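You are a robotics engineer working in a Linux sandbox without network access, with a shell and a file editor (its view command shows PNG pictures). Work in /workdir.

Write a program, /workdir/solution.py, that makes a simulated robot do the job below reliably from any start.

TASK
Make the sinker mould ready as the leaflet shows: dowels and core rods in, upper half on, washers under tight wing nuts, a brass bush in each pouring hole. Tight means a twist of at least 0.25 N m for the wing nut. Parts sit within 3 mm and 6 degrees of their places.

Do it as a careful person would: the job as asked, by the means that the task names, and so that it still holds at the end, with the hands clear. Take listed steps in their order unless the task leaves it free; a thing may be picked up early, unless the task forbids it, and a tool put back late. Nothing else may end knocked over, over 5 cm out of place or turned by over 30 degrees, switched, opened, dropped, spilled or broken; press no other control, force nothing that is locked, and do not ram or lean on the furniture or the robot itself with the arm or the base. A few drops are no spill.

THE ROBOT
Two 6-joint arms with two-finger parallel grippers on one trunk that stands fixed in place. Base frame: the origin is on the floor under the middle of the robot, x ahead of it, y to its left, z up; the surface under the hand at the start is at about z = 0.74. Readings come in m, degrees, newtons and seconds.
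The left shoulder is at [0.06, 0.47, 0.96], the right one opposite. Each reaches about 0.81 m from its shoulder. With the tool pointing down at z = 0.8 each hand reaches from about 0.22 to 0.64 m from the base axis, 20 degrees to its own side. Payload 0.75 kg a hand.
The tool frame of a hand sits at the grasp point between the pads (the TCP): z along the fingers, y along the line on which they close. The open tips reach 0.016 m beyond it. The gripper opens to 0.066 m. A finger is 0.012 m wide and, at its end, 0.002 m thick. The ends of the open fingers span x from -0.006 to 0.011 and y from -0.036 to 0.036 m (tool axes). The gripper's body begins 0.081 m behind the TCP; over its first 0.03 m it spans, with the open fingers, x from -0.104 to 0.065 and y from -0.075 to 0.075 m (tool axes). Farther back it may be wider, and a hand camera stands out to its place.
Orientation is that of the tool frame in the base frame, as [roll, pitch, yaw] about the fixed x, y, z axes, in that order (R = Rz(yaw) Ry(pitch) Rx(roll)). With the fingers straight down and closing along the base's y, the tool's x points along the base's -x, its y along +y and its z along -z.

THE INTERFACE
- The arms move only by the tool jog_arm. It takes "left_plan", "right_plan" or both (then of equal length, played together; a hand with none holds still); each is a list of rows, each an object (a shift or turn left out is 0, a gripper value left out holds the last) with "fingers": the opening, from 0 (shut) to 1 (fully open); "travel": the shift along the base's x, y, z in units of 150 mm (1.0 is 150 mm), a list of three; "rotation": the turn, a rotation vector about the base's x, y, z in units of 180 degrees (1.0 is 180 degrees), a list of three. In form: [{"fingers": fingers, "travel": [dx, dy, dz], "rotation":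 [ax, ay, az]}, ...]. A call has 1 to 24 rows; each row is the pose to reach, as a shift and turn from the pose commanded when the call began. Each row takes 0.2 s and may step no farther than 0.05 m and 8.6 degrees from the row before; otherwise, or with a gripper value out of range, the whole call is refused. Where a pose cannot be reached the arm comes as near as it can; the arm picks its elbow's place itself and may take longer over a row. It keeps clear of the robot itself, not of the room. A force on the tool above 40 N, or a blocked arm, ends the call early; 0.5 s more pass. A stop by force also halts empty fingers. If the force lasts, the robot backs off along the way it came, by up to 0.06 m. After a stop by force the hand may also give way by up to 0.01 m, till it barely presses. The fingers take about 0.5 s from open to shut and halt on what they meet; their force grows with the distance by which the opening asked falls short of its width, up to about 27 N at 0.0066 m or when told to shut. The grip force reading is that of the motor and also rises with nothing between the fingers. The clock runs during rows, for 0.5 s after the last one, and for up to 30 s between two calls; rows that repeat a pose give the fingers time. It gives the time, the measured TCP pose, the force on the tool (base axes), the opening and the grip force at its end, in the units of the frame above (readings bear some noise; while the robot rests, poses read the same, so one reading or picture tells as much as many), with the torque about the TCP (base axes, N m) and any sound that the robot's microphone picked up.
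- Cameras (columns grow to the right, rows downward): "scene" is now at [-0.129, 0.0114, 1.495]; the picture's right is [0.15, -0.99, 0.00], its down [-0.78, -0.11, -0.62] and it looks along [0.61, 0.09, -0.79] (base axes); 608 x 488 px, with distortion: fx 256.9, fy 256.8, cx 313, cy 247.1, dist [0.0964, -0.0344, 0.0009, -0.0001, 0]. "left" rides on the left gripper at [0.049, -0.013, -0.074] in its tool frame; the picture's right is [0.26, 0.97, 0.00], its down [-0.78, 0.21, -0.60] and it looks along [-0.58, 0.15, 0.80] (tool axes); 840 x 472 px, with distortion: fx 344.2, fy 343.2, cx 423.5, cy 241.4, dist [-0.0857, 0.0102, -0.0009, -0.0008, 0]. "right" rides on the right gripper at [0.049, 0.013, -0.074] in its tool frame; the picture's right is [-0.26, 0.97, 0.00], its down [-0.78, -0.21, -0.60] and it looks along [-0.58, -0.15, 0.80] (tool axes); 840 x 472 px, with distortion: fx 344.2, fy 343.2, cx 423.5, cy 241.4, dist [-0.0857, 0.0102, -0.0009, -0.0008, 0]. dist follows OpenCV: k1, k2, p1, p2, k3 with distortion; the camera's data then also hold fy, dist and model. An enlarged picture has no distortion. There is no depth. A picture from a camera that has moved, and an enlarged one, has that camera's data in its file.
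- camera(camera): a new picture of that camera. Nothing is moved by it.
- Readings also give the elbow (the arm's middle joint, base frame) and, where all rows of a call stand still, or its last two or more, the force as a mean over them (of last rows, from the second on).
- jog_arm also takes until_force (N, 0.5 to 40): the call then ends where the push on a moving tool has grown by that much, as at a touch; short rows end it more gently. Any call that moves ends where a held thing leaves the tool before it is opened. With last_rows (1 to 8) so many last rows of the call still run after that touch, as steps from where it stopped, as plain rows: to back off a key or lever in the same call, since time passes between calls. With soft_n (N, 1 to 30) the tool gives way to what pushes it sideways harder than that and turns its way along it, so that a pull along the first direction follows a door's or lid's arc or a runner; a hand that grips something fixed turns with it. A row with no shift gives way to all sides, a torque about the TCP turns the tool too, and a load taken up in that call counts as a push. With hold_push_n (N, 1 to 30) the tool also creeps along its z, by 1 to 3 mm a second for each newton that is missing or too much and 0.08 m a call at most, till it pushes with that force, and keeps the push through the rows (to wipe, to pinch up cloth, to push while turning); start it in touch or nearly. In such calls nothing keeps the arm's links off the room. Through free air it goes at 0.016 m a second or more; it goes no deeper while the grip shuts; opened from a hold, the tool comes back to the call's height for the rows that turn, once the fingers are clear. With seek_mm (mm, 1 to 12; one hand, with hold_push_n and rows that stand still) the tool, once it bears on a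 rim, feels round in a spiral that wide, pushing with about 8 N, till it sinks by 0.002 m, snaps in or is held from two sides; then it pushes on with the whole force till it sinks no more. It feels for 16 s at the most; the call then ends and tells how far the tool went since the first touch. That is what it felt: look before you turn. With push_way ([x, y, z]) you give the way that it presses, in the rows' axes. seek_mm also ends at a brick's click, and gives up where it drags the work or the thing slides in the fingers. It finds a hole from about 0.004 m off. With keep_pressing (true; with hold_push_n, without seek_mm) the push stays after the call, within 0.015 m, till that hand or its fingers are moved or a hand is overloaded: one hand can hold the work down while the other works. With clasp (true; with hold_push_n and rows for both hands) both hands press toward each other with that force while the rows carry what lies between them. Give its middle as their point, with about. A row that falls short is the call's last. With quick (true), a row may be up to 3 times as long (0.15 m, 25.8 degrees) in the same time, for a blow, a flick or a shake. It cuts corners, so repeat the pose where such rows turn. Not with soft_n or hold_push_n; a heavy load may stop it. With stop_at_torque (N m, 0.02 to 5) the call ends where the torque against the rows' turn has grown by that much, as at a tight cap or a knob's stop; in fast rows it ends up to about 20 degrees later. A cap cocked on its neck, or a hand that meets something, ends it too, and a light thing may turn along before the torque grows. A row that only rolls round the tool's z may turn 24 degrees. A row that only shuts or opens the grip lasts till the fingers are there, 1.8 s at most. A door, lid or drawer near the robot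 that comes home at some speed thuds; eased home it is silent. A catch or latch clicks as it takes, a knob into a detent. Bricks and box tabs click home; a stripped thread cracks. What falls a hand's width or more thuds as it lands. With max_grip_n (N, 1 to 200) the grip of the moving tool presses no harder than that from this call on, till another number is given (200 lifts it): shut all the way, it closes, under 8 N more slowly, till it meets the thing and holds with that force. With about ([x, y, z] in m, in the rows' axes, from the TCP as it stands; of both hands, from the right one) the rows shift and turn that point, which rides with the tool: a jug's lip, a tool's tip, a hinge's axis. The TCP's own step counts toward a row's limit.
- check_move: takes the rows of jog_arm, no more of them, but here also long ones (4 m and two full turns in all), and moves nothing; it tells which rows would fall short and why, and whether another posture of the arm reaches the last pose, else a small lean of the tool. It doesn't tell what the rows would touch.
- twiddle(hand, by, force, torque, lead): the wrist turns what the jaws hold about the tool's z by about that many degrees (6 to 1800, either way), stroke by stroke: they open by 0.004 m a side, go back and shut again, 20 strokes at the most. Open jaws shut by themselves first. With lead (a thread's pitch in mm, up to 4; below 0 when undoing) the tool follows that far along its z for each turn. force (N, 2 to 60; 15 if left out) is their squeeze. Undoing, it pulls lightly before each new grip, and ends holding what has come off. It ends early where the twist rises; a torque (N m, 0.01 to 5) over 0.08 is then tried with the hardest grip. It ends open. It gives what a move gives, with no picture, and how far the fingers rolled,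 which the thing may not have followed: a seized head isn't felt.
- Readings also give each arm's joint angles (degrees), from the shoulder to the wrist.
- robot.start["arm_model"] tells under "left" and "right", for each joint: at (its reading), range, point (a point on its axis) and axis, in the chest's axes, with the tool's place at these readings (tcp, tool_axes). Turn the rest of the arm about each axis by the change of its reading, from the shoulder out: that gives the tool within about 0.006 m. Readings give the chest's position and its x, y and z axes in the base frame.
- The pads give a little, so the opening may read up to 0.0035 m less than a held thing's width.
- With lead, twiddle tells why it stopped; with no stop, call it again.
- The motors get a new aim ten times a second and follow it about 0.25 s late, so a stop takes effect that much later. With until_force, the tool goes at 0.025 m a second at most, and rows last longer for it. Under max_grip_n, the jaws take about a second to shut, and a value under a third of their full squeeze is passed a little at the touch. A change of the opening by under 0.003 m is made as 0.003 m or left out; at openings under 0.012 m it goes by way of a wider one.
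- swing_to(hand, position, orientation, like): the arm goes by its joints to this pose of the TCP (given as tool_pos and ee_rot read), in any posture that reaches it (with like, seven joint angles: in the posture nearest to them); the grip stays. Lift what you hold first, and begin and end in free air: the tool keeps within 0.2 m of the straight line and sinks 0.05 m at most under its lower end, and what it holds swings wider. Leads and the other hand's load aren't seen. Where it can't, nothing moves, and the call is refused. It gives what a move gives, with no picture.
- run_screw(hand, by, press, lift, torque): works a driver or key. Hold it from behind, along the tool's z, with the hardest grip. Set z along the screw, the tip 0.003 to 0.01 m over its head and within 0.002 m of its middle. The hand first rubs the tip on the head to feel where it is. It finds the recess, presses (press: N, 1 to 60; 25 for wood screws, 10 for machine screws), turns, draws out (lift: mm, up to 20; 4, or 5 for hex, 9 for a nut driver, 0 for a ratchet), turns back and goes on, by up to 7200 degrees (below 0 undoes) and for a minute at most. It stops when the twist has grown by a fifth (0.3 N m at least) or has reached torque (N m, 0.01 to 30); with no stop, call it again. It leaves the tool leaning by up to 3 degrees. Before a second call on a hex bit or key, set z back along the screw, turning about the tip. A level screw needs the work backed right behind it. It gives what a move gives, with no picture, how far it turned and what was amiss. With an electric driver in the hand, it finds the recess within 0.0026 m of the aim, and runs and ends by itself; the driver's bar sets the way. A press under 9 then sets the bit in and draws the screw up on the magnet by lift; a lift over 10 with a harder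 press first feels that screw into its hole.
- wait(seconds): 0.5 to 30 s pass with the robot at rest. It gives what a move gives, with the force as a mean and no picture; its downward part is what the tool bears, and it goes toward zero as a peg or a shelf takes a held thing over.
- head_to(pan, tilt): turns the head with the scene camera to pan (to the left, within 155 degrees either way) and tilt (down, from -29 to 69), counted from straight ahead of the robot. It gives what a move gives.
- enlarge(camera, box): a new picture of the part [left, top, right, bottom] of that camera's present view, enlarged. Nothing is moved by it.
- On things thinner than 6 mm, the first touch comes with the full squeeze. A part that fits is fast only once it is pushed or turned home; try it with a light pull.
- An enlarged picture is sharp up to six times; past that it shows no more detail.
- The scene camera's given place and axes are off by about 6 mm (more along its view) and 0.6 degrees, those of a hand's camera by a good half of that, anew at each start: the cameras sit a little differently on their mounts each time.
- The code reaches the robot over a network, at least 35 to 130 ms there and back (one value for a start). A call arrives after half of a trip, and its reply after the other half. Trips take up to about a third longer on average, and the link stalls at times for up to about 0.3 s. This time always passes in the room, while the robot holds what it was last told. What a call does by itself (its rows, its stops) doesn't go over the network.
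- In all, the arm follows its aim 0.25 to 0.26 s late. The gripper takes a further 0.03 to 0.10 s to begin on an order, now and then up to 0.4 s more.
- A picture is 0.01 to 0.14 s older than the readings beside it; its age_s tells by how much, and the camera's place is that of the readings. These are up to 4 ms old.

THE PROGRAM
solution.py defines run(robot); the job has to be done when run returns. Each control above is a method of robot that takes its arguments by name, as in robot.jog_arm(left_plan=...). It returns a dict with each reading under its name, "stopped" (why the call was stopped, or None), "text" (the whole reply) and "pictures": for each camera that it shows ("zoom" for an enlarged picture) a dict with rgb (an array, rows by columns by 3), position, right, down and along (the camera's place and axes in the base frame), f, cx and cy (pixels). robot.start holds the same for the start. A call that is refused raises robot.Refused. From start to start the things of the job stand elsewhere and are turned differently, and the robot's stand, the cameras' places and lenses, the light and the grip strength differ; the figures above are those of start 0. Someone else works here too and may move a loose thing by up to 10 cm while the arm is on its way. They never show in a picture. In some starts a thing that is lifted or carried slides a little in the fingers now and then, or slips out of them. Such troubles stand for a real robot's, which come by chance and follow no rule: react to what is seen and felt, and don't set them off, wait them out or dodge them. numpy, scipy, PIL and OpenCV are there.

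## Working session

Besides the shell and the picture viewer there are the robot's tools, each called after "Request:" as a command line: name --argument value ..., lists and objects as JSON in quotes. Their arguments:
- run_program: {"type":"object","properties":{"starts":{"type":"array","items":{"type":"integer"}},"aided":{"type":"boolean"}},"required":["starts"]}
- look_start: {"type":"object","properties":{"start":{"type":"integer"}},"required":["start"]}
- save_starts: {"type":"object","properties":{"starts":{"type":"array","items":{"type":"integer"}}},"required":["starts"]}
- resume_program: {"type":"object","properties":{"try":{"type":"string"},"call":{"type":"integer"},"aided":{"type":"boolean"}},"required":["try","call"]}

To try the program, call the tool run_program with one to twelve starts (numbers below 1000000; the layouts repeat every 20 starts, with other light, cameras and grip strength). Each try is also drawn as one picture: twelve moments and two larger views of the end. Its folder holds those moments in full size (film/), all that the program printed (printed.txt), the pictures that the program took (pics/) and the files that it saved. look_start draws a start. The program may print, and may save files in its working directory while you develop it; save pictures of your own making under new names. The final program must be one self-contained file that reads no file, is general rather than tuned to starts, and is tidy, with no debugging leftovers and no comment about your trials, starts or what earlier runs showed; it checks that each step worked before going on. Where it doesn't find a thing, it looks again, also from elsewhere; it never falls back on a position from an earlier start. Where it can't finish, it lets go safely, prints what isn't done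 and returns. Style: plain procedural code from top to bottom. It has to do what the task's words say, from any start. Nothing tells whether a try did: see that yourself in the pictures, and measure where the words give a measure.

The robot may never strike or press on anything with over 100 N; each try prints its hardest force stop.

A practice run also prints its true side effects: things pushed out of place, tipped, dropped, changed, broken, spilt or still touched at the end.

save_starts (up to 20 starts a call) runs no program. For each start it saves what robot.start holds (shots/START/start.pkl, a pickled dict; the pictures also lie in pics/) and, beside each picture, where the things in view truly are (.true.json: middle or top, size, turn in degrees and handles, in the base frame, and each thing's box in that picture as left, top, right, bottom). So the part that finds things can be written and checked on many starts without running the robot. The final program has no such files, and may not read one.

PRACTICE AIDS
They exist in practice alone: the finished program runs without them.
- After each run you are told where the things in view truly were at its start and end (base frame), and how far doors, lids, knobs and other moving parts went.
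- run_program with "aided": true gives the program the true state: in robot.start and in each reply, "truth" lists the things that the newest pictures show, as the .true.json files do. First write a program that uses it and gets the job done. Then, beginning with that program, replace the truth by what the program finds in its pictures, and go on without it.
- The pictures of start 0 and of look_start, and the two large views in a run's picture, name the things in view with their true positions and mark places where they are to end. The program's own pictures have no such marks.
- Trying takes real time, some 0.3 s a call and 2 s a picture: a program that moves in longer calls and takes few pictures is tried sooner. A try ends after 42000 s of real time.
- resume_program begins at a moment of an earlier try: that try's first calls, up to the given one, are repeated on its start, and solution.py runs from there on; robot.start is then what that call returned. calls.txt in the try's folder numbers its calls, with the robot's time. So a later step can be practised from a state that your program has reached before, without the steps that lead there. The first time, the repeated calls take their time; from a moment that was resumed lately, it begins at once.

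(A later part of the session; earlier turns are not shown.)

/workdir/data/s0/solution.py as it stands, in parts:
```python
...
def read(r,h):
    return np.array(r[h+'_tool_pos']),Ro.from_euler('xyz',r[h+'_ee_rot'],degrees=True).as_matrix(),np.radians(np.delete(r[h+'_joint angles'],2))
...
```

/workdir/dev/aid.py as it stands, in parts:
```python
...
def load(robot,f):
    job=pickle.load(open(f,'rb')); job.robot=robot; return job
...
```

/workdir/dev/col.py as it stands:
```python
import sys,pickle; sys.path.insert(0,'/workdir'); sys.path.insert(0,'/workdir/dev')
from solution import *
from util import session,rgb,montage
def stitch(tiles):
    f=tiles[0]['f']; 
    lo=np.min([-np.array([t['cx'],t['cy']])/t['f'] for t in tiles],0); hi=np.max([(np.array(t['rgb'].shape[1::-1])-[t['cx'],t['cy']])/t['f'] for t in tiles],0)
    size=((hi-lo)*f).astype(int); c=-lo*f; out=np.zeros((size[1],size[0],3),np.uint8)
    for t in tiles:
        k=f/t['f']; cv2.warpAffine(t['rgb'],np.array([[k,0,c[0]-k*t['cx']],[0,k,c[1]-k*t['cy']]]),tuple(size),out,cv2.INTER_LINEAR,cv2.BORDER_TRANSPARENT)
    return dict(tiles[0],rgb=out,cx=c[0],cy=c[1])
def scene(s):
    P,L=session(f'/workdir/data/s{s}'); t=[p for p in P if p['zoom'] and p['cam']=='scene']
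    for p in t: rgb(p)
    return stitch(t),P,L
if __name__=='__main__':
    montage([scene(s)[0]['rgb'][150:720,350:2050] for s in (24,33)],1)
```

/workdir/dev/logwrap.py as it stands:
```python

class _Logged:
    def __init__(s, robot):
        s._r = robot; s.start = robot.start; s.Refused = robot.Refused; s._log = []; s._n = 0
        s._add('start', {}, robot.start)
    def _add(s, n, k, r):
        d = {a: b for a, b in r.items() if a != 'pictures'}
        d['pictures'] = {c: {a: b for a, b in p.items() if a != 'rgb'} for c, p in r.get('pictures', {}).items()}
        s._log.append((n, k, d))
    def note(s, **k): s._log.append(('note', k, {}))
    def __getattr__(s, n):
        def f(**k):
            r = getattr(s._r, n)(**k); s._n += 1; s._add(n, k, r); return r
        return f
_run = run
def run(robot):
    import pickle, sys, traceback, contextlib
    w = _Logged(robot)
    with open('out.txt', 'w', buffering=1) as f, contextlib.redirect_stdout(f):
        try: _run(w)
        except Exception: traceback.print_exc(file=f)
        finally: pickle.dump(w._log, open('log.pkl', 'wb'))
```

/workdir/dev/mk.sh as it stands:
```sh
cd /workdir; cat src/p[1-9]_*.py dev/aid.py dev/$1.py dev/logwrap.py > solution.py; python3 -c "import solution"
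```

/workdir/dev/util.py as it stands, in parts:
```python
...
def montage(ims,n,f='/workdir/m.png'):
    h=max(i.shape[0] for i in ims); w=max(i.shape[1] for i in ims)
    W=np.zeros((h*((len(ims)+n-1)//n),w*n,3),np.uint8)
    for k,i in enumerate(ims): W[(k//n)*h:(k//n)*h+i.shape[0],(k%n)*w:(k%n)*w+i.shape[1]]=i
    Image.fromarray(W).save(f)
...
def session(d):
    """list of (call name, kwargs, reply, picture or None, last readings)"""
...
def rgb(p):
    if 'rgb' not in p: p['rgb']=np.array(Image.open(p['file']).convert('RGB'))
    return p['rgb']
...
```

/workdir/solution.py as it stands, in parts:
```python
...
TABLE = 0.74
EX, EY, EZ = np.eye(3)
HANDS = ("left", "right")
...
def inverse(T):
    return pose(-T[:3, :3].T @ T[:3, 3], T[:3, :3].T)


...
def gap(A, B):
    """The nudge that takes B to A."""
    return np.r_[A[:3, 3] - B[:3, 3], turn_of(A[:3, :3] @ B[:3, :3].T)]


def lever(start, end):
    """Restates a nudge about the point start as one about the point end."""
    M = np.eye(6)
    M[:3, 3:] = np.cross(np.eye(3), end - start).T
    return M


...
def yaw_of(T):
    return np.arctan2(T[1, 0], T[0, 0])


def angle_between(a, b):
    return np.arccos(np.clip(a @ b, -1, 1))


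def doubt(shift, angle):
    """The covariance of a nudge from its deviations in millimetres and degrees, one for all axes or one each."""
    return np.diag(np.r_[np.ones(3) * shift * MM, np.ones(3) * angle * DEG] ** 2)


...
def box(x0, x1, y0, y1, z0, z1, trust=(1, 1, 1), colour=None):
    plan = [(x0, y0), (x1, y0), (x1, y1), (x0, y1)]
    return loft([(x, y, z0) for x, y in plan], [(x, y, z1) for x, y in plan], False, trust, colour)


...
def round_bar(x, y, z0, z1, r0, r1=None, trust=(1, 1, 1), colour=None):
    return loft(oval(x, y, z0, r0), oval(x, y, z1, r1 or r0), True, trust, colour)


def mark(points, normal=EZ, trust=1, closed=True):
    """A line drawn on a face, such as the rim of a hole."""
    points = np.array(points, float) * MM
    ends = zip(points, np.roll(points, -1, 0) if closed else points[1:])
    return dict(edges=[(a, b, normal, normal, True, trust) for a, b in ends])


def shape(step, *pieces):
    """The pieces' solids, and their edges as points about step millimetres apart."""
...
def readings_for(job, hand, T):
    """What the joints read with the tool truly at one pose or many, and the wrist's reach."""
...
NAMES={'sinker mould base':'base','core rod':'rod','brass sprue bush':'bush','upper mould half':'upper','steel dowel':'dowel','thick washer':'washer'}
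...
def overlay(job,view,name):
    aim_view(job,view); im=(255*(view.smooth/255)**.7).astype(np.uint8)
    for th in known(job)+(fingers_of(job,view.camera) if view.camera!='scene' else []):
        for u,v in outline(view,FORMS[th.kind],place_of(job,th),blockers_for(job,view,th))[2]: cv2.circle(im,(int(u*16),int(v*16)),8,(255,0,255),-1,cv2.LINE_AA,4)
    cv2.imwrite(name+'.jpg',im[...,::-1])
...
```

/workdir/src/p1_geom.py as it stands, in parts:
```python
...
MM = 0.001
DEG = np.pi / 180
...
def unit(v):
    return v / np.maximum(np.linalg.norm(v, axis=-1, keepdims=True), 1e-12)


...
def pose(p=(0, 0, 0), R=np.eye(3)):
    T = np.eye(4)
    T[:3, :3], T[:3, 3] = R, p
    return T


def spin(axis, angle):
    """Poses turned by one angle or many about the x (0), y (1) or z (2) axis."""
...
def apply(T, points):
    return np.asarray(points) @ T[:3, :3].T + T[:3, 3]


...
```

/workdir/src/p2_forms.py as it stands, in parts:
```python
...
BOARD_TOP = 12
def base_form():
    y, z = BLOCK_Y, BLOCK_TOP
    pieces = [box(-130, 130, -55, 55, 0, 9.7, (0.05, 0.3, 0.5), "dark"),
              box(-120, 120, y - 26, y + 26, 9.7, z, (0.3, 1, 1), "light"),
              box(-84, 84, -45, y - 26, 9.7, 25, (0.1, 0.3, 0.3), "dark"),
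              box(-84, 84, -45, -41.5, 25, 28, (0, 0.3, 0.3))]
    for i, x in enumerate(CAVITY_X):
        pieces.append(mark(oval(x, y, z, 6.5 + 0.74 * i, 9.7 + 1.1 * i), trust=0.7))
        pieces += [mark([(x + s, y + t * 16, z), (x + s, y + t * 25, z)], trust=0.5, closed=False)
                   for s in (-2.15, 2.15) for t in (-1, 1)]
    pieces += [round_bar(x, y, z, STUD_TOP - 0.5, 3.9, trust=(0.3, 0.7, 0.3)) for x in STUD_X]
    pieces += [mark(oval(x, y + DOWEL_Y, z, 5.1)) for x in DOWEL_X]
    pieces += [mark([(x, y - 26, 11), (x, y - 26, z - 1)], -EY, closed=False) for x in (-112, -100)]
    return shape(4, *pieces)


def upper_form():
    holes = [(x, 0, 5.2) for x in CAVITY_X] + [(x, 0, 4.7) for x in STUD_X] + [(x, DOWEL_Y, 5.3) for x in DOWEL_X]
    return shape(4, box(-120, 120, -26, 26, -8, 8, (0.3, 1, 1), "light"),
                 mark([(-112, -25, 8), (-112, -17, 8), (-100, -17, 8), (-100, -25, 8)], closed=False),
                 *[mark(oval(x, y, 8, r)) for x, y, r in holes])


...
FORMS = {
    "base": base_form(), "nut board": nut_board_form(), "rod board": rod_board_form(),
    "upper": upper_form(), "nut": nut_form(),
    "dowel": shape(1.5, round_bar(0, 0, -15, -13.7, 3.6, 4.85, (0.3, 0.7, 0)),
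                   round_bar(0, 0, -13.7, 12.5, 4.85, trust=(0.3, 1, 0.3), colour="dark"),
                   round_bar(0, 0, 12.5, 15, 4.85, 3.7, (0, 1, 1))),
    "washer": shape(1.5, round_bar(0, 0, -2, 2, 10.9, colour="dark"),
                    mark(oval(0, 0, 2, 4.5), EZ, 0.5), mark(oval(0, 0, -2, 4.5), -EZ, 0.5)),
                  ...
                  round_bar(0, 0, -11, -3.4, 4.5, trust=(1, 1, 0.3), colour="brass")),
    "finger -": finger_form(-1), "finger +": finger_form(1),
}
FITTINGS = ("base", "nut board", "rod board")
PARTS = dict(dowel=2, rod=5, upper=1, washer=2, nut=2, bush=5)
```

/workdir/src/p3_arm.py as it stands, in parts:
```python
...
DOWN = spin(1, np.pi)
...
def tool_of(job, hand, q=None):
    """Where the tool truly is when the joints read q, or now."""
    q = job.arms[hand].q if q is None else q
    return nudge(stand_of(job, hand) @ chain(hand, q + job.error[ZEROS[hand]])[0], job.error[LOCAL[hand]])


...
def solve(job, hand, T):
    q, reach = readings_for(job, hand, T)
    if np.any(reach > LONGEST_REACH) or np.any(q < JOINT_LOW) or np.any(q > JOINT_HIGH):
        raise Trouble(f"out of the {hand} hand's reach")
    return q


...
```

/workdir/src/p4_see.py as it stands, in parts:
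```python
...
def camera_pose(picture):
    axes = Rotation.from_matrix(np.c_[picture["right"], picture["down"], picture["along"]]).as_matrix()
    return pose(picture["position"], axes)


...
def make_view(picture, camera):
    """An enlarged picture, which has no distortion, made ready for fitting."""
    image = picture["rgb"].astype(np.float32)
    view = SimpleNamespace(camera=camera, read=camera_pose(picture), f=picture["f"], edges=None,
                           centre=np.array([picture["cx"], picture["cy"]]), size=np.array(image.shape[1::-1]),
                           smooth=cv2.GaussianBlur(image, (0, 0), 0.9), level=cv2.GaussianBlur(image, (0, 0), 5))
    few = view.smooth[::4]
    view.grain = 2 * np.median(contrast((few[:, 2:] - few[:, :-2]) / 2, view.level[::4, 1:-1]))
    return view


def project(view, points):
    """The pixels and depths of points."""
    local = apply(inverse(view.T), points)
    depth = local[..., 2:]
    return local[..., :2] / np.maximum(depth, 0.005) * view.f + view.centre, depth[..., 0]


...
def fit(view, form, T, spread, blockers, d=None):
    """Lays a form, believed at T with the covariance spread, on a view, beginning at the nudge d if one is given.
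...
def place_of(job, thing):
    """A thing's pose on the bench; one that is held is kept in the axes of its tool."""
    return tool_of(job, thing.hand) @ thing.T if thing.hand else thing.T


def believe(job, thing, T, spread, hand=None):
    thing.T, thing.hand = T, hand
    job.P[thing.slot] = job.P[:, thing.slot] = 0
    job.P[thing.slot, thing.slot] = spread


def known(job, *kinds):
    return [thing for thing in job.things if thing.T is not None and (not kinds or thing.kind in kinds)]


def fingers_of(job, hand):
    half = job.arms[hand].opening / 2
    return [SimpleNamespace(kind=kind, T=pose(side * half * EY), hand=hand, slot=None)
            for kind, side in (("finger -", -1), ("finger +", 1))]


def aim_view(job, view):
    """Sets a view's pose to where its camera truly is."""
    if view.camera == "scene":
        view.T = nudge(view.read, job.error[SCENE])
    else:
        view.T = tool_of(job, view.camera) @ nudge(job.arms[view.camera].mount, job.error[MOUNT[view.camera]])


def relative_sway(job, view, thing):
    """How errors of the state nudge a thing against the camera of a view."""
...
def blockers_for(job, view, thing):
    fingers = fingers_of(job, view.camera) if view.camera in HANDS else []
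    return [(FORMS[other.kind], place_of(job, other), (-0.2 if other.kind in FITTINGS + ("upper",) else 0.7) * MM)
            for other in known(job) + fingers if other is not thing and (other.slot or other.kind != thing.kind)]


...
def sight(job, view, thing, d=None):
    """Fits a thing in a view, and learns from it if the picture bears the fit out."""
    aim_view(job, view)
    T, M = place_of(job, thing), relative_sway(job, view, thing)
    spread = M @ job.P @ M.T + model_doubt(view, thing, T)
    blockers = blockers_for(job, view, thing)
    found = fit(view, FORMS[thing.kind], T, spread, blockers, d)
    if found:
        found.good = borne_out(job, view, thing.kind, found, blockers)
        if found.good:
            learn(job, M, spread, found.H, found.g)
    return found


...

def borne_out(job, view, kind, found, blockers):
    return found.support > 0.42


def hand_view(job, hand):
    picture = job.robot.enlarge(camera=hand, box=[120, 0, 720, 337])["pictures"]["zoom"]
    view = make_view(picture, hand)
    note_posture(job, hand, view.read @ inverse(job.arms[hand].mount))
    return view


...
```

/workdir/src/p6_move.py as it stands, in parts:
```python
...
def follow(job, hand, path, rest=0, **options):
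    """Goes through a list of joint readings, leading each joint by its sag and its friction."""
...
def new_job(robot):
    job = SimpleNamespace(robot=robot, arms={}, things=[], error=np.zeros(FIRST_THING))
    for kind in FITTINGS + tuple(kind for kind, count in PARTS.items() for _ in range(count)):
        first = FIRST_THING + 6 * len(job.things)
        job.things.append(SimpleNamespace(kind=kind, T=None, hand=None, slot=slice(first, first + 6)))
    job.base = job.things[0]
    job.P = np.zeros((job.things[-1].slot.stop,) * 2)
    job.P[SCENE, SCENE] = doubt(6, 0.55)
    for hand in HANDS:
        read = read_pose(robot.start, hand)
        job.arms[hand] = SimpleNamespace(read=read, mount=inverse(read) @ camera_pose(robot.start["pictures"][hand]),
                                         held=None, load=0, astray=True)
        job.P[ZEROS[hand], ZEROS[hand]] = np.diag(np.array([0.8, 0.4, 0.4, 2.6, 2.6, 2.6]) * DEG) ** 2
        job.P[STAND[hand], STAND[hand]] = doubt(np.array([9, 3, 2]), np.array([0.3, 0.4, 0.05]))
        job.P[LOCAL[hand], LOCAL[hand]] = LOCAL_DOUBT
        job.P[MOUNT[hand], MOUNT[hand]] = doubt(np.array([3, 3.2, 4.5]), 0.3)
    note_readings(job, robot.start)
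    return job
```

View /workdir/m.png

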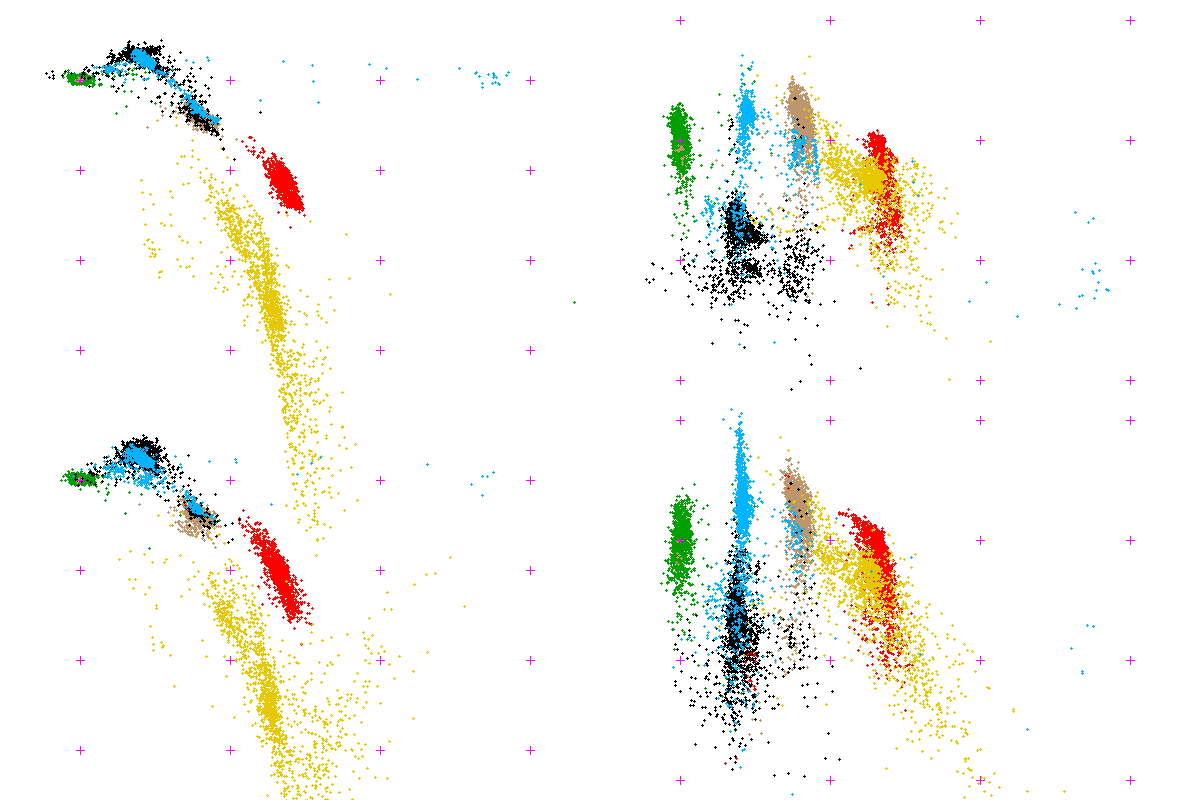

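```bash
cd /workdir; cat > dev/e5.py <<'E'
def run(robot):
    job=load(robot,'/workdir/runs/011_start0/cal.pkl'); h='left'
    robot.head_to(pan=0,tilt=52); p=robot.camera(camera='scene')['pictures']['scene']
    v=SimpleNamespace(T=camera_pose(p),f=p['f'],centre=np.array([p['cx'],p['cy']])); out=[]
    for hand,pt in (('left',[.27,.02,1.0]),):
      for k,(yaw,op) in enumerate(((90,.02),(0,.066),(-90,.02))):
        ray=unit(np.array(pt)+[0,0,.08]-v.T[:3,3]); el=np.arcsin(-ray[2])
        T=pose(pt)@spin(1,el)@spin(2,yaw*DEG)@DOWN
        follow(job,hand,[solve(job,hand,T)],opening=op,rest=2)
        T=tool_of(job,hand); u,w=project(v,apply(T,[0,0,-.08]))[0]
        z=robot.enlarge(camera='scene',box=[float(u-75),float(w-60),float(u+75),float(w+60)])['pictures']['zoom']
        out.append((z,T,job.arms[hand].opening,job.arms[hand].mount))
    pickle.dump(out,open('grip.pkl','wb'))
E
bash dev/mk.sh e5
```

```text
(no output)
```

Request:
resume_program --try "011_start0" --call 24

```text
start 0: the program ran to its end; ended at 43 s after 2 calls; force stops 0; side effects: none; picture: runs/015_start0/film.png
truly, at the start (base frame, m): sinker mould base middle [0.445, 0.026, 0.77], turned 43.0 degrees; core rod middle [0.491, 0.478, 0.746], turned 18.0 degrees; brass sprue bush middle [0.304, 0.347, 0.751], turned -91.0 degrees; core rod middle [0.394, 0.361, 0.758], turned -90.0 degrees; brass sprue bush middle [0.354, 0.472, 0.751], turned -179.0 degrees; core rod middle [0.394, 0.315, 0.758], turned -90.0 degrees; brass sprue bush middle [0.505, 0.315, 0.765], turned -90.0 degrees; core rod middle [0.394, 0.269, 0.758], turned -90.0 degrees; brass sprue bush middle [0.382, 0.416, 0.763], turned -97.0 degrees; core rod middle [0.394, 0.223, 0.758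], turned -90.0 degrees; brass sprue bush middle [0.318, 0.294, 0.751], turned -61.0 degrees; upper mould half middle [0.505, -0.275, 0.76], turned -90.0 degrees; steel dowel middle [0.32, -0.318, 0.755], turned 95.0 degrees; thick washer middle [0.375, -0.185, 0.761], turned -90.0 degrees; steel dowel middle [0.455, -0.308, 0.767], turned 59.0 degrees; thick washer middle [0.375, -0.245, 0.761], turned -90.0 degrees
truly, at the end (base frame, m): sinker mould base middle [0.445, 0.026, 0.77], turned 43.0 degrees; core rod middle [0.491, 0.478, 0.746], turned 18.0 degrees; brass sprue bush middle [0.304, 0.347, 0.751], turned -91.0 degrees; core rod middle [0.394, 0.361, 0.758], turned -90.0 degrees; brass sprue bush middle [0.354, 0.472, 0.751], turned -179.0 degrees; core rod middle [0.394, 0.315, 0.758], turned -90.0 degrees; brass sprue bush middle [0.505, 0.315, 0.765], turned -90.0 degrees; core rod middle [0.394, 0.269, 0.758], turned -90.0 degrees; brass sprue bush middle [0.382, 0.416, 0.763], turned -97.0 degrees; core rod middle [0.394, 0.223, 0.758], turned -90.0 degrees; brass sprue bush middle [0.318, 0.294, 0.751], turned -61.0 degrees; upper mould half middle [0.505, -0.275, 0.76], turned -90.0 degrees; steel dowel middle [0.32, -0.318, 0.755], turned 95.0 degrees; thick washer middle [0.375, -0.185, 0.761], turned -90.0 degrees; steel dowel middle [0.455, -0.308, 0.767], turned 59.0 degrees; thick washer middle [0.375, -0.245, 0.761], turned -90.0 degrees
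```

```bash
cd /workdir; cat runs/015_start0/out.txt; cat > dev/grip.py <<'E'
from col import *
ims=[]
for k,(z,T,op,mount) in enumerate(pickle.load(open('/workdir/runs/015_start0/grip.pkl','rb'))):
    v=SimpleNamespace(T=camera_pose(z),f=z['f'],centre=np.array([z['cx'],z['cy']]))
    a,b=np.meshgrid(np.arange(-130,130,.5),np.arange(-220,40,.5)); P=np.zeros(a.shape+(3,)); P[...,1 if k==1 else 0]=a; P[...,2]=b
    uv=project(v,apply(T,P*MM))[0].astype(np.float32); im=cv2.remap(z['rgb'],uv[...,0],uv[...,1],cv2.INTER_CUBIC); im=(255*(im/255)**.55).astype(np.uint8)
    for x in range(-120,121,20):
        for y in range(-220,21,20): cv2.circle(im,(2*(x+130),2*(y+220)),3 if x==0 and y%100==0 else 1,(255,255,0),-1)
    ims.append(im)
montage(ims,3)
E
cd dev; python3 grip.py
```

```text
Traceback (most recent call last):
  File "solution.py", line 839, in run
    try: _run(w)
         ~~~~^^^
  File "solution.py", line 815, in run
    follow(job,hand,[solve(job,hand,T)],opening=op,rest=2)
                     ~~~~~^^^^^^^^^^^^
  File "solution.py", line 323, in solve
    raise Trouble(f"out of the {hand} hand's reach")
<run_path>.Trouble: out of the left hand's reachTraceback (most recent call last):
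  File "/workdir/dev/grip.py", line 3, in <module>
    for k,(z,T,op,mount) in enumerate(pickle.load(open('/workdir/runs/015_start0/grip.pkl','rb'))):
                                                  ~~~~^^^^^^^^^^^^^^^^^^^^^^^^^^^^^^^^^^^^^^^^^^
FileNotFoundError: [Errno 2] No such file or directory: '/workdir/runs/015_start0/grip.pkl'
```

```bash
cd /workdir; sed -i 's/\[.27,.02,1.0\]/[.25,.09,.95]/; s/T=pose(pt)@spin(1,el)/T=pose(pt)@spin(2,np.arctan2(ray[1],ray[0]))@spin(1,el)/' dev/e5.py; bash dev/mk.sh e5; python3 - <<'E'
from solution import *
job=load(None,'/workdir/runs/011_start0/cal.pkl'); pt=[.25,.09,.95]
for yaw in (90,0,-90):
    ray=unit(np.array(pt)+[0,0,.08]-[-.128,0,1.495]); el=np.arcsin(-ray[2])
    T=pose(pt)@spin(2,np.arctan2(ray[1],ray[0]))@spin(1,el)@spin(2,yaw*DEG)@DOWN
    q,r=readings_for(job,'left',T); print(q/DEG,r)
E
```

```text
[ -44.61   30.64   80.95  -42.55   98.6  -141.86] 0.4991003653254023
[-44.61  30.64  80.95 -42.55  98.6  -51.86] 0.4991003653254023
[-44.61  30.64  80.95 -42.55  98.6   38.14] 0.49910036532540225
```

Request:
resume_program --try "011_start0" --call 24

```text
start 0: the program ran to its end; ended at 55 s after 8 calls; force stops 0; side effects: none; picture: runs/016_start0/film.png
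truly, at the start (base frame, m): sinker mould base middle [0.445, 0.026, 0.77], turned 43.0 degrees; core rod middle [0.491, 0.478, 0.746], turned 18.0 degrees; brass sprue bush middle [0.304, 0.347, 0.751], turned -91.0 degrees; core rod middle [0.394, 0.361, 0.758], turned -90.0 degrees; brass sprue bush middle [0.354, 0.472, 0.751], turned -179.0 degrees; core rod middle [0.394, 0.315, 0.758], turned -90.0 degrees; brass sprue bush middle [0.505, 0.315, 0.765], turned -90.0 degrees; core rod middle [0.394, 0.269, 0.758], turned -90.0 degrees; brass sprue bush middle [0.382, 0.416, 0.763], turned -97.0 degrees; core rod middle [0.394, 0.223, 0.758], turned -90.0 degrees; brass sprue bush middle [0.318, 0.294, 0.751], turned -61.0 degrees; upper mould half middle [0.505, -0.275, 0.76], turned -90.0 degrees; steel dowel middle [0.32, -0.318, 0.755], turned 95.0 degrees; thick washer middle [0.375, -0.185, 0.761], turned -90.0 degrees; steel dowel middle [0.455, -0.308, 0.767], turned 59.0 degrees; thick washer middle [0.375, -0.245, 0.761], turned -90.0 degrees
truly, at the end (base frame, m): sinker mould base middle [0.445, 0.026, 0.77], turned 43.0 degrees; core rod middle [0.491, 0.478, 0.746], turned 18.0 degrees; brass sprue bush middle [0.304, 0.347, 0.751], turned -91.0 degrees; core rod middle [0.394, 0.361, 0.758], turned -90.0 degrees; brass sprue bush middle [0.354, 0.472, 0.751], turned -179.0 degrees; core rod middle [0.394, 0.315, 0.758], turned -90.0 degrees; brass sprue bush middle [0.505, 0.315, 0.765], turned -90.0 degrees; core rod middle [0.394, 0.269, 0.758], turned -90.0 degrees; brass sprue bush middle [0.382, 0.416, 0.763], turned -97.0 degrees; core rod middle [0.394, 0.223, 0.758], turned -90.0 degrees; brass sprue bush middle [0.318, 0.294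, 0.751], turned -61.0 degrees; upper mould half middle [0.505, -0.275, 0.76], turned -90.0 degrees; steel dowel middle [0.32, -0.318, 0.755], turned 95.0 degrees; thick washer middle [0.375, -0.185, 0.761], turned -90.0 degrees; steel dowel middle [0.455, -0.308, 0.767], turned 59.0 degrees; thick washer middle [0.375, -0.245, 0.761], turned -90.0 degrees
```

```bash
cd /workdir; cat runs/016_start0/out.txt; cd dev; sed -i 's/015_/016_/' grip.py; python3 grip.py
```

```text
(no output)
```

View /workdir/m.png

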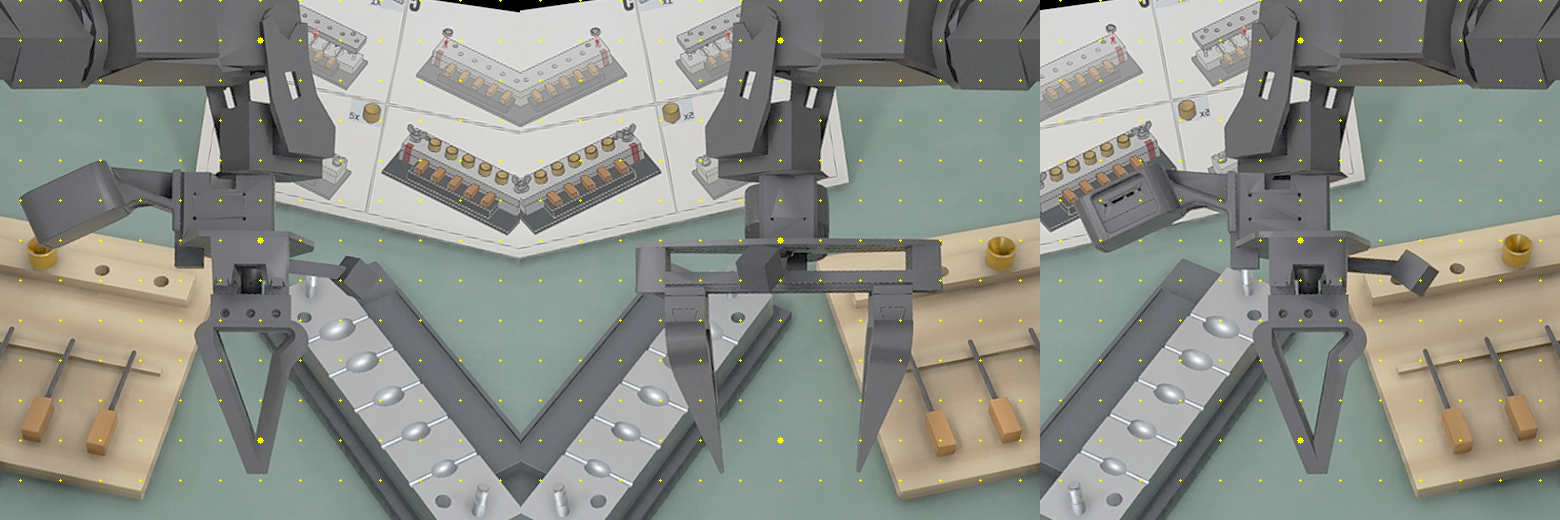

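```bash
cd /workdir
python3 - <<'E'
s=open('src/p2_forms.py').read()
s=s.replace('"light"','"grey"')
s=s.replace('''              box(-120, 120, y - 26, y + 26, 9.7, z, (0.3, 1, 1), "grey"),
              box(-84, 84, -45, y - 26, 9.7, 25, (0.1, 0.3, 0.3), "dark"),
''','''              box(-84, 84, -45, y - 26, 9.7, 25, (0.1, 0.3, 0.3), "dark"),
              box(-120, 120, y - 26, y + 26, 9.7, z, (0.3, 1, 1), "grey"),
''')
s=s.replace('''                 mark([(-112, -25, 8), (-112, -17, 8), (-100, -17, 8), (-100, -25, 8)], closed=False),
''','''                 box(-112, -100, -25.9, -17, 7, 8.05, (0, 0, 1), "red"),
''')
s=s.replace('''round_bar(0, 0, -15, -13.7, 3.6, 4.85, (0.3, 0.7, 0)),
                   round_bar(0, 0, -13.7, 12.5, 4.85, trust=(0.3, 1, 0.3), colour="dark"),
                   round_bar(0, 0, 12.5, 15, 4.85, 3.7, (0, 1, 1))),''','''round_bar(0, 0, -13.7, 12.5, 4.85, trust=(0.3, 1, 0.3), colour="dark"),
                   round_bar(0, 0, -15, -13.7, 3.6, 4.85, (0.3, 0.7, 0), "dark"),
                   round_bar(0, 0, 12.5, 15, 4.85, 3.7, (0, 1, 1), "dark")),''')
open('src/p2_forms.py','w').write(s)
s=open('src/p4_see.py').read()
s=s.replace('''f=picture["f"], edges=None,''','''f=picture["f"], edges=None, colours=None,''')
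i=s.index('def borne_out'); j=s.index('def hand_view')
s=s[:i]+s[j:]
s=s.replace("found.good = borne_out(job, view, thing.kind, found, blockers)","found.good = borne_out(job, view, thing.kind, found, blockers)")
open('src/p4_see.py','w').write(s)
E
cat > src/p5_find.py <<'E'


# ---------------------------------------------------------------- finding things

# Hues as the logarithms of red and blue over green, counted from the bench's own green.
COLOURS = ("bench", "wood", "grey", "dark", "orange", "brass", "red", "taken")
HUES = {"bench": [(0, 0)], "wood": [(0.38, -0.18), (0.43, -0.28)], "grey": [(0.13, 0.07), (0.22, 0.11)],
        "orange": [(0.6, -0.4), (0.72, -0.65)], "brass": [(0.3, -0.7), (0.47, -0.68), (0.6, -1), (0.7, -1.5)],
        "red": [(1.2, 0)]}
# How well each colour of a pixel speaks for a face of the given colour.
LIKENESS = {"wood": (-1, 1, -0.3, -0.2, 0, 0, 0, 0),
            "grey": (-1, -0.6, 1, 0.3, -1, -1, 0, -0.5),
            "dark": (-1, -1, 0.1, 1, -1, -1, -1, -0.5),
            "orange": (-1, -0.7, -1, -0.5, 1, -0.3, 0, -0.5),
            "brass": (-1, -0.8, -1, -0.2, -0.2, 1, -1, -0.5),
            "red": (0, 0, -3, 0, 0, 0, 8, 0)}
# The ways a thing may lie, as its turn about x in degrees.
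RESTS = {"rod": (90,), "bush": (0, 180, 90, 40), "dowel": (0, 90), "nut": (90, 0, 180)}
ROUND = ("bush", "dowel", "washer")


def colours_of(job, view):
    """The index in COLOURS of each pixel."""
    if view.colours is None:
        logs = np.log(view.smooth + 4)
        if view.camera not in job.green:
            few = logs[::8, ::8].reshape(-1, 3)
            few = few[few[:, 1] > 3.7]
            redness = few[:, 0] - few[:, 1]
            job.green[view.camera] = np.median(few[redness < np.percentile(redness, 8) + 0.06], 0)
        logs -= job.green[view.camera]
        red, blue = logs[..., 0] - logs[..., 1], logs[..., 2] - logs[..., 1]
        nearest, view.colours = np.full(red.shape, np.inf, np.float32), np.zeros(red.shape, np.uint8)
        for name, hues in HUES.items():
            for r, b in hues:
                distance = (red - r) ** 2 + (blue - b) ** 2
                view.colours[distance < nearest] = COLOURS.index(name)
                nearest = np.minimum(nearest, distance)
        darkest = np.array([-0.75, -0.75, -0.45] + [-9] * 5, np.float32)
        view.colours[logs[..., 1] < darkest[view.colours]] = COLOURS.index("dark")
    return view.colours


def paint(canvas, pixels, value):
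    cv2.fillConvexPoly(canvas, cv2.convexHull(np.round(pixels * 16).astype(np.int32)), value, shift=4)


def blank(view, canvas, form, T, value):
    """Paints over a form in a picture of the view's size."""
    for solid in form.solids:
        pixels, depth = project(view, apply(T, solid["corners"]))
        if depth.min() > 0.005:
            paint(canvas, pixels, value)


def faces_of(form):
    return list(dict.fromkeys(solid["colour"] for solid in form.solids if solid["colour"]))


def silhouette(view, form, T, stride):
    """A mask for each of the form's colours and one for a ring round it, and their corner in the thinned picture."""
    pixels = project(view, apply(T, form.corners))[0] / stride
    corner = np.floor(pixels.min(0)).astype(int) - 4
    canvas = np.zeros(np.ceil(pixels.max(0) - corner + 5).astype(int)[::-1], np.uint8)
    faces = faces_of(form)
    for solid in form.solids:
        if solid["colour"]:
            paint(canvas, project(view, apply(T, solid["corners"]))[0] / stride - corner, faces.index(solid["colour"]) + 1)
    ring = cv2.dilate(canvas, np.ones((9, 9))) > cv2.dilate(canvas, np.ones((3, 3))) * 9
    return np.dstack([canvas == i + 1 for i in range(len(faces))] + [ring]).astype(np.float32), corner


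def likeness_table(form):
    """For each colour of a pixel, what it counts in each mask of a silhouette."""
    rows = [LIKENESS[face] for face in faces_of(form)]
    return np.array(rows + [-0.5 * (np.array(rows[0]) == 1)], np.float32).T


def cut(image, corner, size, fill):
    return cv2.warpAffine(image, np.c_[np.eye(2), -corner], tuple(size), flags=cv2.INTER_NEAREST, borderValue=fill)


def colour_match(job, view, form, T, blockers):
    """How well the colours of what is in sight of a form are right, from -1 to 1."""
    if project(view, apply(T, form.corners))[1].min() < 0.02:
        return 0
    masks, corner = silhouette(view, form, T, 1)
    size = np.array(masks.shape[1::-1])
    window = SimpleNamespace(T=view.T, f=view.f, centre=view.centre - corner)
    patch = cut(colours_of(job, view), corner, size, 255)
    for other, place, _ in blockers:
        if other in (FORMS["finger -"], FORMS["finger +"]):
            blank(window, patch, other, place, 255)
    seen = patch < 255
    return (masks[seen][:, :-1] * likeness_table(form)[patch[seen], :-1]).sum() / (masks[seen][:, :-1].sum() + 20)


def borne_out(job, view, kind, found, blockers):
    if found.support < 0.42:
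        return False
    return kind not in PARTS or kind == "upper" or colour_match(job, view, FORMS[kind], found.T, blockers) > 0.2


def point_at(view, pixel, height):
    """The point of a pixel's ray at the given height."""
    ray = view.T[:3, :3] @ np.r_[(pixel - view.centre) / view.f, 1]
    return view.T[:3, 3] + ray * (height - view.T[2, 3]) / min(ray[2], -0.05)


def floor_under(job, point):
    """The height of the bench or of the board at a point."""
    boards = [apply(inverse(thing.T), point) for thing in known(job, "nut board", "rod board")]
    return TABLE + BOARD_TOP * MM * any((np.abs(p[:2]) < FORMS["nut board"].corners.max(0)[:2]).all() for p in boards)


def standing(job, view, kind, pixel, R):
    """The pose with the turn R and its origin on the ray of a pixel at which a thing stands on bench or board."""
    height = -(FORMS[kind].corners @ R[2]).min()
    floor = TABLE if kind in FITTINGS else floor_under(job, point_at(view, pixel, TABLE + BOARD_TOP * MM + height))
    return pose(point_at(view, pixel, floor + height), R)


def guesses(job, view, colours, kind, pixel):
    """The poses near a pixel that explain the colours best, each unlike the others, with their scores."""
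    form, table = FORMS[kind], likeness_table(FORMS[kind])
    radius = form.radius * view.f / project(view, point_at(view, pixel, TABLE + 0.02))[1]
    stride = max(1, int(radius / 28))
    half = int(2 * radius / stride) + 8
    origin = np.round(pixel / stride).astype(int) - half
    patch = table[cut(colours[::stride, ::stride], origin, (2 * half, 2 * half), COLOURS.index("taken"))]
    found = []
    for rest in RESTS.get(kind, (0,)):
        count = 1 if kind in ROUND and rest % 180 == 0 else min(72, int(1600 * form.radius))
        for yaw in np.arange(count) * 2 * np.pi / count:
            R = (spin(2, yaw) @ spin(0, rest * DEG))[:3, :3]
            T = standing(job, view, kind, pixel, R)
            masks, corner = silhouette(view, form, T, stride)
            if max(masks.shape) < 2 * half:
                _, score, _, at = cv2.minMaxLoc(cv2.matchTemplate(patch, masks, cv2.TM_CCORR))
                T = standing(job, view, kind, pixel + (origin + at - corner) * stride, R)
                found.append((score, score / masks[..., :-1].sum(), T))
    kept = []
    for score, share, T in sorted(found, key=lambda guess: -guess[0]):
        if share > 0.15 and score > 0.6 * max(guess[0] for guess in found):
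            if all(np.linalg.norm(gap(T, other)[3:]) > 0.6 for _, other in kept):
                kept.append((score, T))
    return [(score / kept[0][0], T) for score, T in kept[:5]]


def first_doubt(view, kind, T):
    """What is open about a guess: mostly how high along its ray it lies and how it leans."""
    if kind in FITTINGS:
        return doubt(np.array([6, 6, 0.01]), np.array([0.01, 0.01, 3]))
    ray = unit(T[:3, 3] - view.T[:3, 3])
    spread = doubt(*{"upper": (4, np.array([5, 5, 3])), "rod": (2, np.array([12, 12, 5]))}.get(kind, (1.5, 8)))
    spread[:3, :3] += np.outer(ray, ray) * (6 * MM) ** 2
    if kind == "rod":
        spread = lever(apply(T, [0, 0, -29 * MM]), T[:3, 3]) @ spread @ lever(apply(T, [0, 0, -29 * MM]), T[:3, 3]).T
    return spread


def best_guess(job, view, colours, thing, pixel):
    """The best fit of a thing near a pixel, or None."""
    form, blockers, fits = FORMS[thing.kind], blockers_for(job, view, thing), []
    for share, T in guesses(job, view, colours, thing.kind, pixel):
        spread = first_doubt(view, thing.kind, T)
        found = fit(view, form, T, spread, blockers)
        if found:
            found.match = colour_match(job, view, form, found.T, blockers)
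            found.worth = found.support + 0.5 * share + 0.3 * found.match - 0.005 * found.d @ np.linalg.solve(spread, found.d)
            found.guess, found.spread = T, spread
            fits.append(found)
    return max(fits, key=lambda found: found.worth, default=None)


def take_guess(job, view, thing, found):
    """Enters a fresh find in the filter, tied to the camera that saw it."""
    believe(job, thing, found.guess, found.spread)
    M = -relative_sway(job, view, thing)
    M[:, thing.slot] = 0
    M[[2, 3, 4] if thing.kind in FITTINGS else [2]] = 0
    job.P[thing.slot] += M @ job.P
    job.P[:, thing.slot] += job.P @ M.T
    sight(job, view, thing, found.d)


def free_colours(job, view, besides=None):
    """The colours of a view with the fingers and the known things but the boards painted over."""
    colours = colours_of(job, view).copy()
    taken = np.zeros_like(colours)
    for thing in known(job) + (fingers_of(job, view.camera) if view.camera in HANDS else []):
        if thing is not besides and "board" not in thing.kind and (not thing.hand or thing.hand == view.camera):
            blank(view, taken, FORMS[thing.kind], place_of(job, thing), 1)
    colours[cv2.dilate(taken, np.ones((3, 3))) > 0] = COLOURS.index("taken")
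    return colours


def blobs(view, colours, kind, count):
    """The pixels over the bench where the colour of a kind stands out most, at about its size."""
    form = FORMS[kind]
    size = min(form.solids[0]["radius"], np.sort(np.ptp(form.solids[0]["corners"], axis=0))[1] * 0.8)
    size *= 0.6 * view.f / project(view, point_at(view, view.size / 2, TABLE))[1]
    stride = max(1, int(size / 3))
    key = np.maximum(likeness_table(form)[:, :2 if kind == "base" else 1].max(1), 0)[colours]
    key = cv2.blur(key, (stride, stride))[::stride, ::stride]
    level = cv2.GaussianBlur(key, (0, 0), size / stride) - cv2.GaussianBlur(key, (0, 0), 2.5 * size / stride)
    peaks = np.argwhere((level == cv2.dilate(level, np.ones((7, 7)))) & (level > 0.08))
    pixels = [peak[::-1] * float(stride) for peak in peaks[np.argsort(-level[tuple(peaks.T)])]]
    return [pixel for pixel in pixels if on_bench(point_at(view, pixel, TABLE + 0.01))][:count]


def on_bench(point):
    return 0.2 < point[0] < 0.74 and abs(point[1]) < 0.68


def ground_share(view, colours, form, T):
    """The share of bench and board in the picture just round a form."""
    masks, corner = silhouette(view, form, T, 2)
    patch = cut(colours[::2, ::2], corner, masks.shape[1::-1], COLOURS.index("taken"))[masks[..., -1] > 0]
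    return (patch <= COLOURS.index("wood")).sum() / ((patch != COLOURS.index("taken")).sum() + 1)


def discover(job, view):
    """Finds in a view the things whose place is not known."""
    for kind in FITTINGS + ("upper", "rod", "bush", "washer", "nut", "dowel"):
        missing = [thing for thing in job.things if thing.kind == kind and thing.T is None]
        if not missing:
            continue
        aim_view(job, view)
        colours = free_colours(job, view)
        fits = [best_guess(job, view, colours, missing[0], pixel) for pixel in blobs(view, colours, kind, len(missing) + 7)]
        for found in sorted(filter(None, fits), key=lambda found: -found.support - found.match):
            found.ground = ground_share(view, colours, FORMS[kind], found.T)
            alone = all(np.linalg.norm(found.T[:3, 3] - other.T[:3, 3]) > (0.1 if "board" in kind else 0.011)
                        for other in known(job, *(FITTINGS if "board" in kind else [kind])))
            if DEBUG: print('  ', kind, found.T[:3,3]*1e3, np.array([found.support, found.match, found.ground]), alone, len(missing))
            if missing and alone and found.support > 0.42 and found.match > 0.3 and found.ground > 0.5:
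                take_guess(job, view, missing.pop(), found)


def scene_view(job):
    """Joins enlarged pictures of the scene camera into one sharp view of the whole bench."""
    plain = job.robot.head_to(pan=0, tilt=52)
    plain = job.robot.camera(camera="scene")["pictures"]["scene"]
    rough = SimpleNamespace(T=camera_pose(plain), f=plain["f"], centre=np.array([plain["cx"], plain["cy"]]))
    middles = project(rough, np.array([(x, y, TABLE) for x in (0.37, 0.6) for y in (0.52, 0.26, 0, -0.26, -0.52)]))[0]
    boxes = [np.r_[middle - (51, 41), middle + (51, 41)] for middle in middles]
    tiles = [job.robot.enlarge(camera="scene", box=box.tolist())["pictures"]["zoom"] for box in boxes]
    f = tiles[-1]["f"]
    frame = (project(rough, np.array([(0.21, 0.7, TABLE), (0.21, -0.7, TABLE), (0.85, 0, TABLE)]))[0] - rough.centre) * f / rough.f
    centre = -frame.min(0)
    image = np.zeros((*np.ptp(frame, axis=0).astype(int)[::-1], 3), np.uint8)
    for tile in [plain] + tiles:
        k = f / tile["f"]
        warp = np.c_[k * np.eye(2), centre - k * np.array([tile["cx"], tile["cy"]])]
        cv2.warpAffine(tile["rgb"], warp, image.shape[1::-1], image, cv2.INTER_LINEAR, cv2.BORDER_TRANSPARENT)
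    return make_view(dict(plain, rgb=image, f=f, cx=centre[0], cy=centre[1]), "scene")
DEBUG=False
E
sed -i 's/things=\[\], error=np.zeros(FIRST_THING))/things=[], green={}, error=np.zeros(FIRST_THING))/' src/p6_move.py
cat > dev/replay.py <<'E'
import sys,pickle,glob,os,time; sys.path.insert(0,'/workdir'); sys.path.insert(0,'/workdir/dev')
import solution
from solution import *
from util import session,rgb,montage,load as loadpic
SETS=[0,1,22,3,24,25,26,27,28,9,10,11,32,33,34,15,36,37,18,39]
class Replay:
    def __init__(s,n):
        s.P,s.L=session(f'/workdir/data/s{n}'); s.start=dict(s.L[0][2]); s.i=0; s.truth=s.start['truth']
    def head_to(s,**k): return {}
    def nxt(s,name):
        p=s.P[s.i]; s.i+=1; rgb(p); return dict(p['read'],pictures={name:p})
    def camera(s,**k): return s.nxt('scene')
    def enlarge(s,**k): return s.nxt('zoom')
def errors(job,truth):
    out=[]
    for t in truth:
        k=NAMES.get(t['name']) or ('nut' if 'nut' in t['name'] and 'board' not in t['name'] else None)
        if not k: continue
        c=np.array(t['centre'])-(k=='base')*.03*EZ; c2=known(job,k)
        if not c2: out.append((k,np.full(3,999.),0,t['tilt'])); continue
        th=min(c2,key=lambda x:np.linalg.norm(x.T[:3,3]-c)); tilt=np.degrees(angle_between(th.T[:3,2],EZ))
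        if k=='rod': tilt=abs(tilt-90)
        if k in('base','upper'): tilt+=abs((yaw_of(th.T)/DEG-t['yaw']+180)%360-180)
        out.append((k,(th.T[:3,3]-c)*1e3,tilt,t['tilt']))
    return out
E
cat > dev/t1.py <<'E'
from replay import *
solution.DEBUG='-v' in sys.argv
for n in [int(a) for a in sys.argv[1:] if a!='-v'] or SETS:
    r=Replay(n); job=new_job(r); t=time.time(); v=scene_view(job); discover(job,v); E=errors(job,r.truth); m=np.median([e[1] for e in E],0)
    print(n,round(time.time()-t),'missing',[x.kind for x in job.things if x.T is None],m.round(),[(k,(d-m).round().tolist(),round(a),b) for k,d,a,b in E if np.linalg.norm(d-m)>14 or abs(a-b)>20],flush=True)
    overlay(job,v,f'/tmp/ov{n}')
E
bash dev/mk.sh e5; cd dev; python3 t1.py 24 -v
```

```text
   base [528.63 -49.87 740.  ] [0.78 0.93 0.98] True 1
   base [271.36 409.3  740.  ] [0.14 0.69 0.33] True 0
   base [ 252.88 -354.79  740.  ] [0.21 0.58 0.01] True 0
   base [283.14 175.69 740.  ] [0.32 0.45 0.36] True 0
   base [ 268.39 -514.24  740.  ] [0.14 0.61 0.42] True 0
   base [ 750.93 -623.74  740.  ] [0.13 0.33 0.34] True 0Traceback (most recent call last):
  File "/workdir/dev/t1.py", line 4, in <module>
    r=Replay(n); job=new_job(r); t=time.time(); v=scene_view(job); discover(job,v); E=errors(job,r.truth); m=np.median([e[1] for e in E],0)
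                                                                   ~~~~~~~~^^^^^^^
  File "/workdir/solution.py", line 884, in discover
    fits = [best_guess(job, view, colours, missing[0], pixel) for pixel in blobs(view, colours, kind, len(missing) + 7)]
            ~~~~~~~~~~^^^^^^^^^^^^^^^^^^^^^^^^^^^^^^^^^^^^^^^
  File "/workdir/solution.py", line 822, in best_guess
    found.match = colour_match(job, view, form, found.T, blockers)
                  ~~~~~~~~~~~~^^^^^^^^^^^^^^^^^^^^^^^^^^^^^^^^^^^^
  File "/workdir/solution.py", line 745, in colour_match
    if other in (FORMS["finger -"], FORMS["finger +"]):
       ^^^^^^^^^^^^^^^^^^^^^^^^^^^^^^^^^^^^^^^^^^^^^^^
ValueError: operands could not be broadcast together with shapes (136,3) (1660,3) 
```

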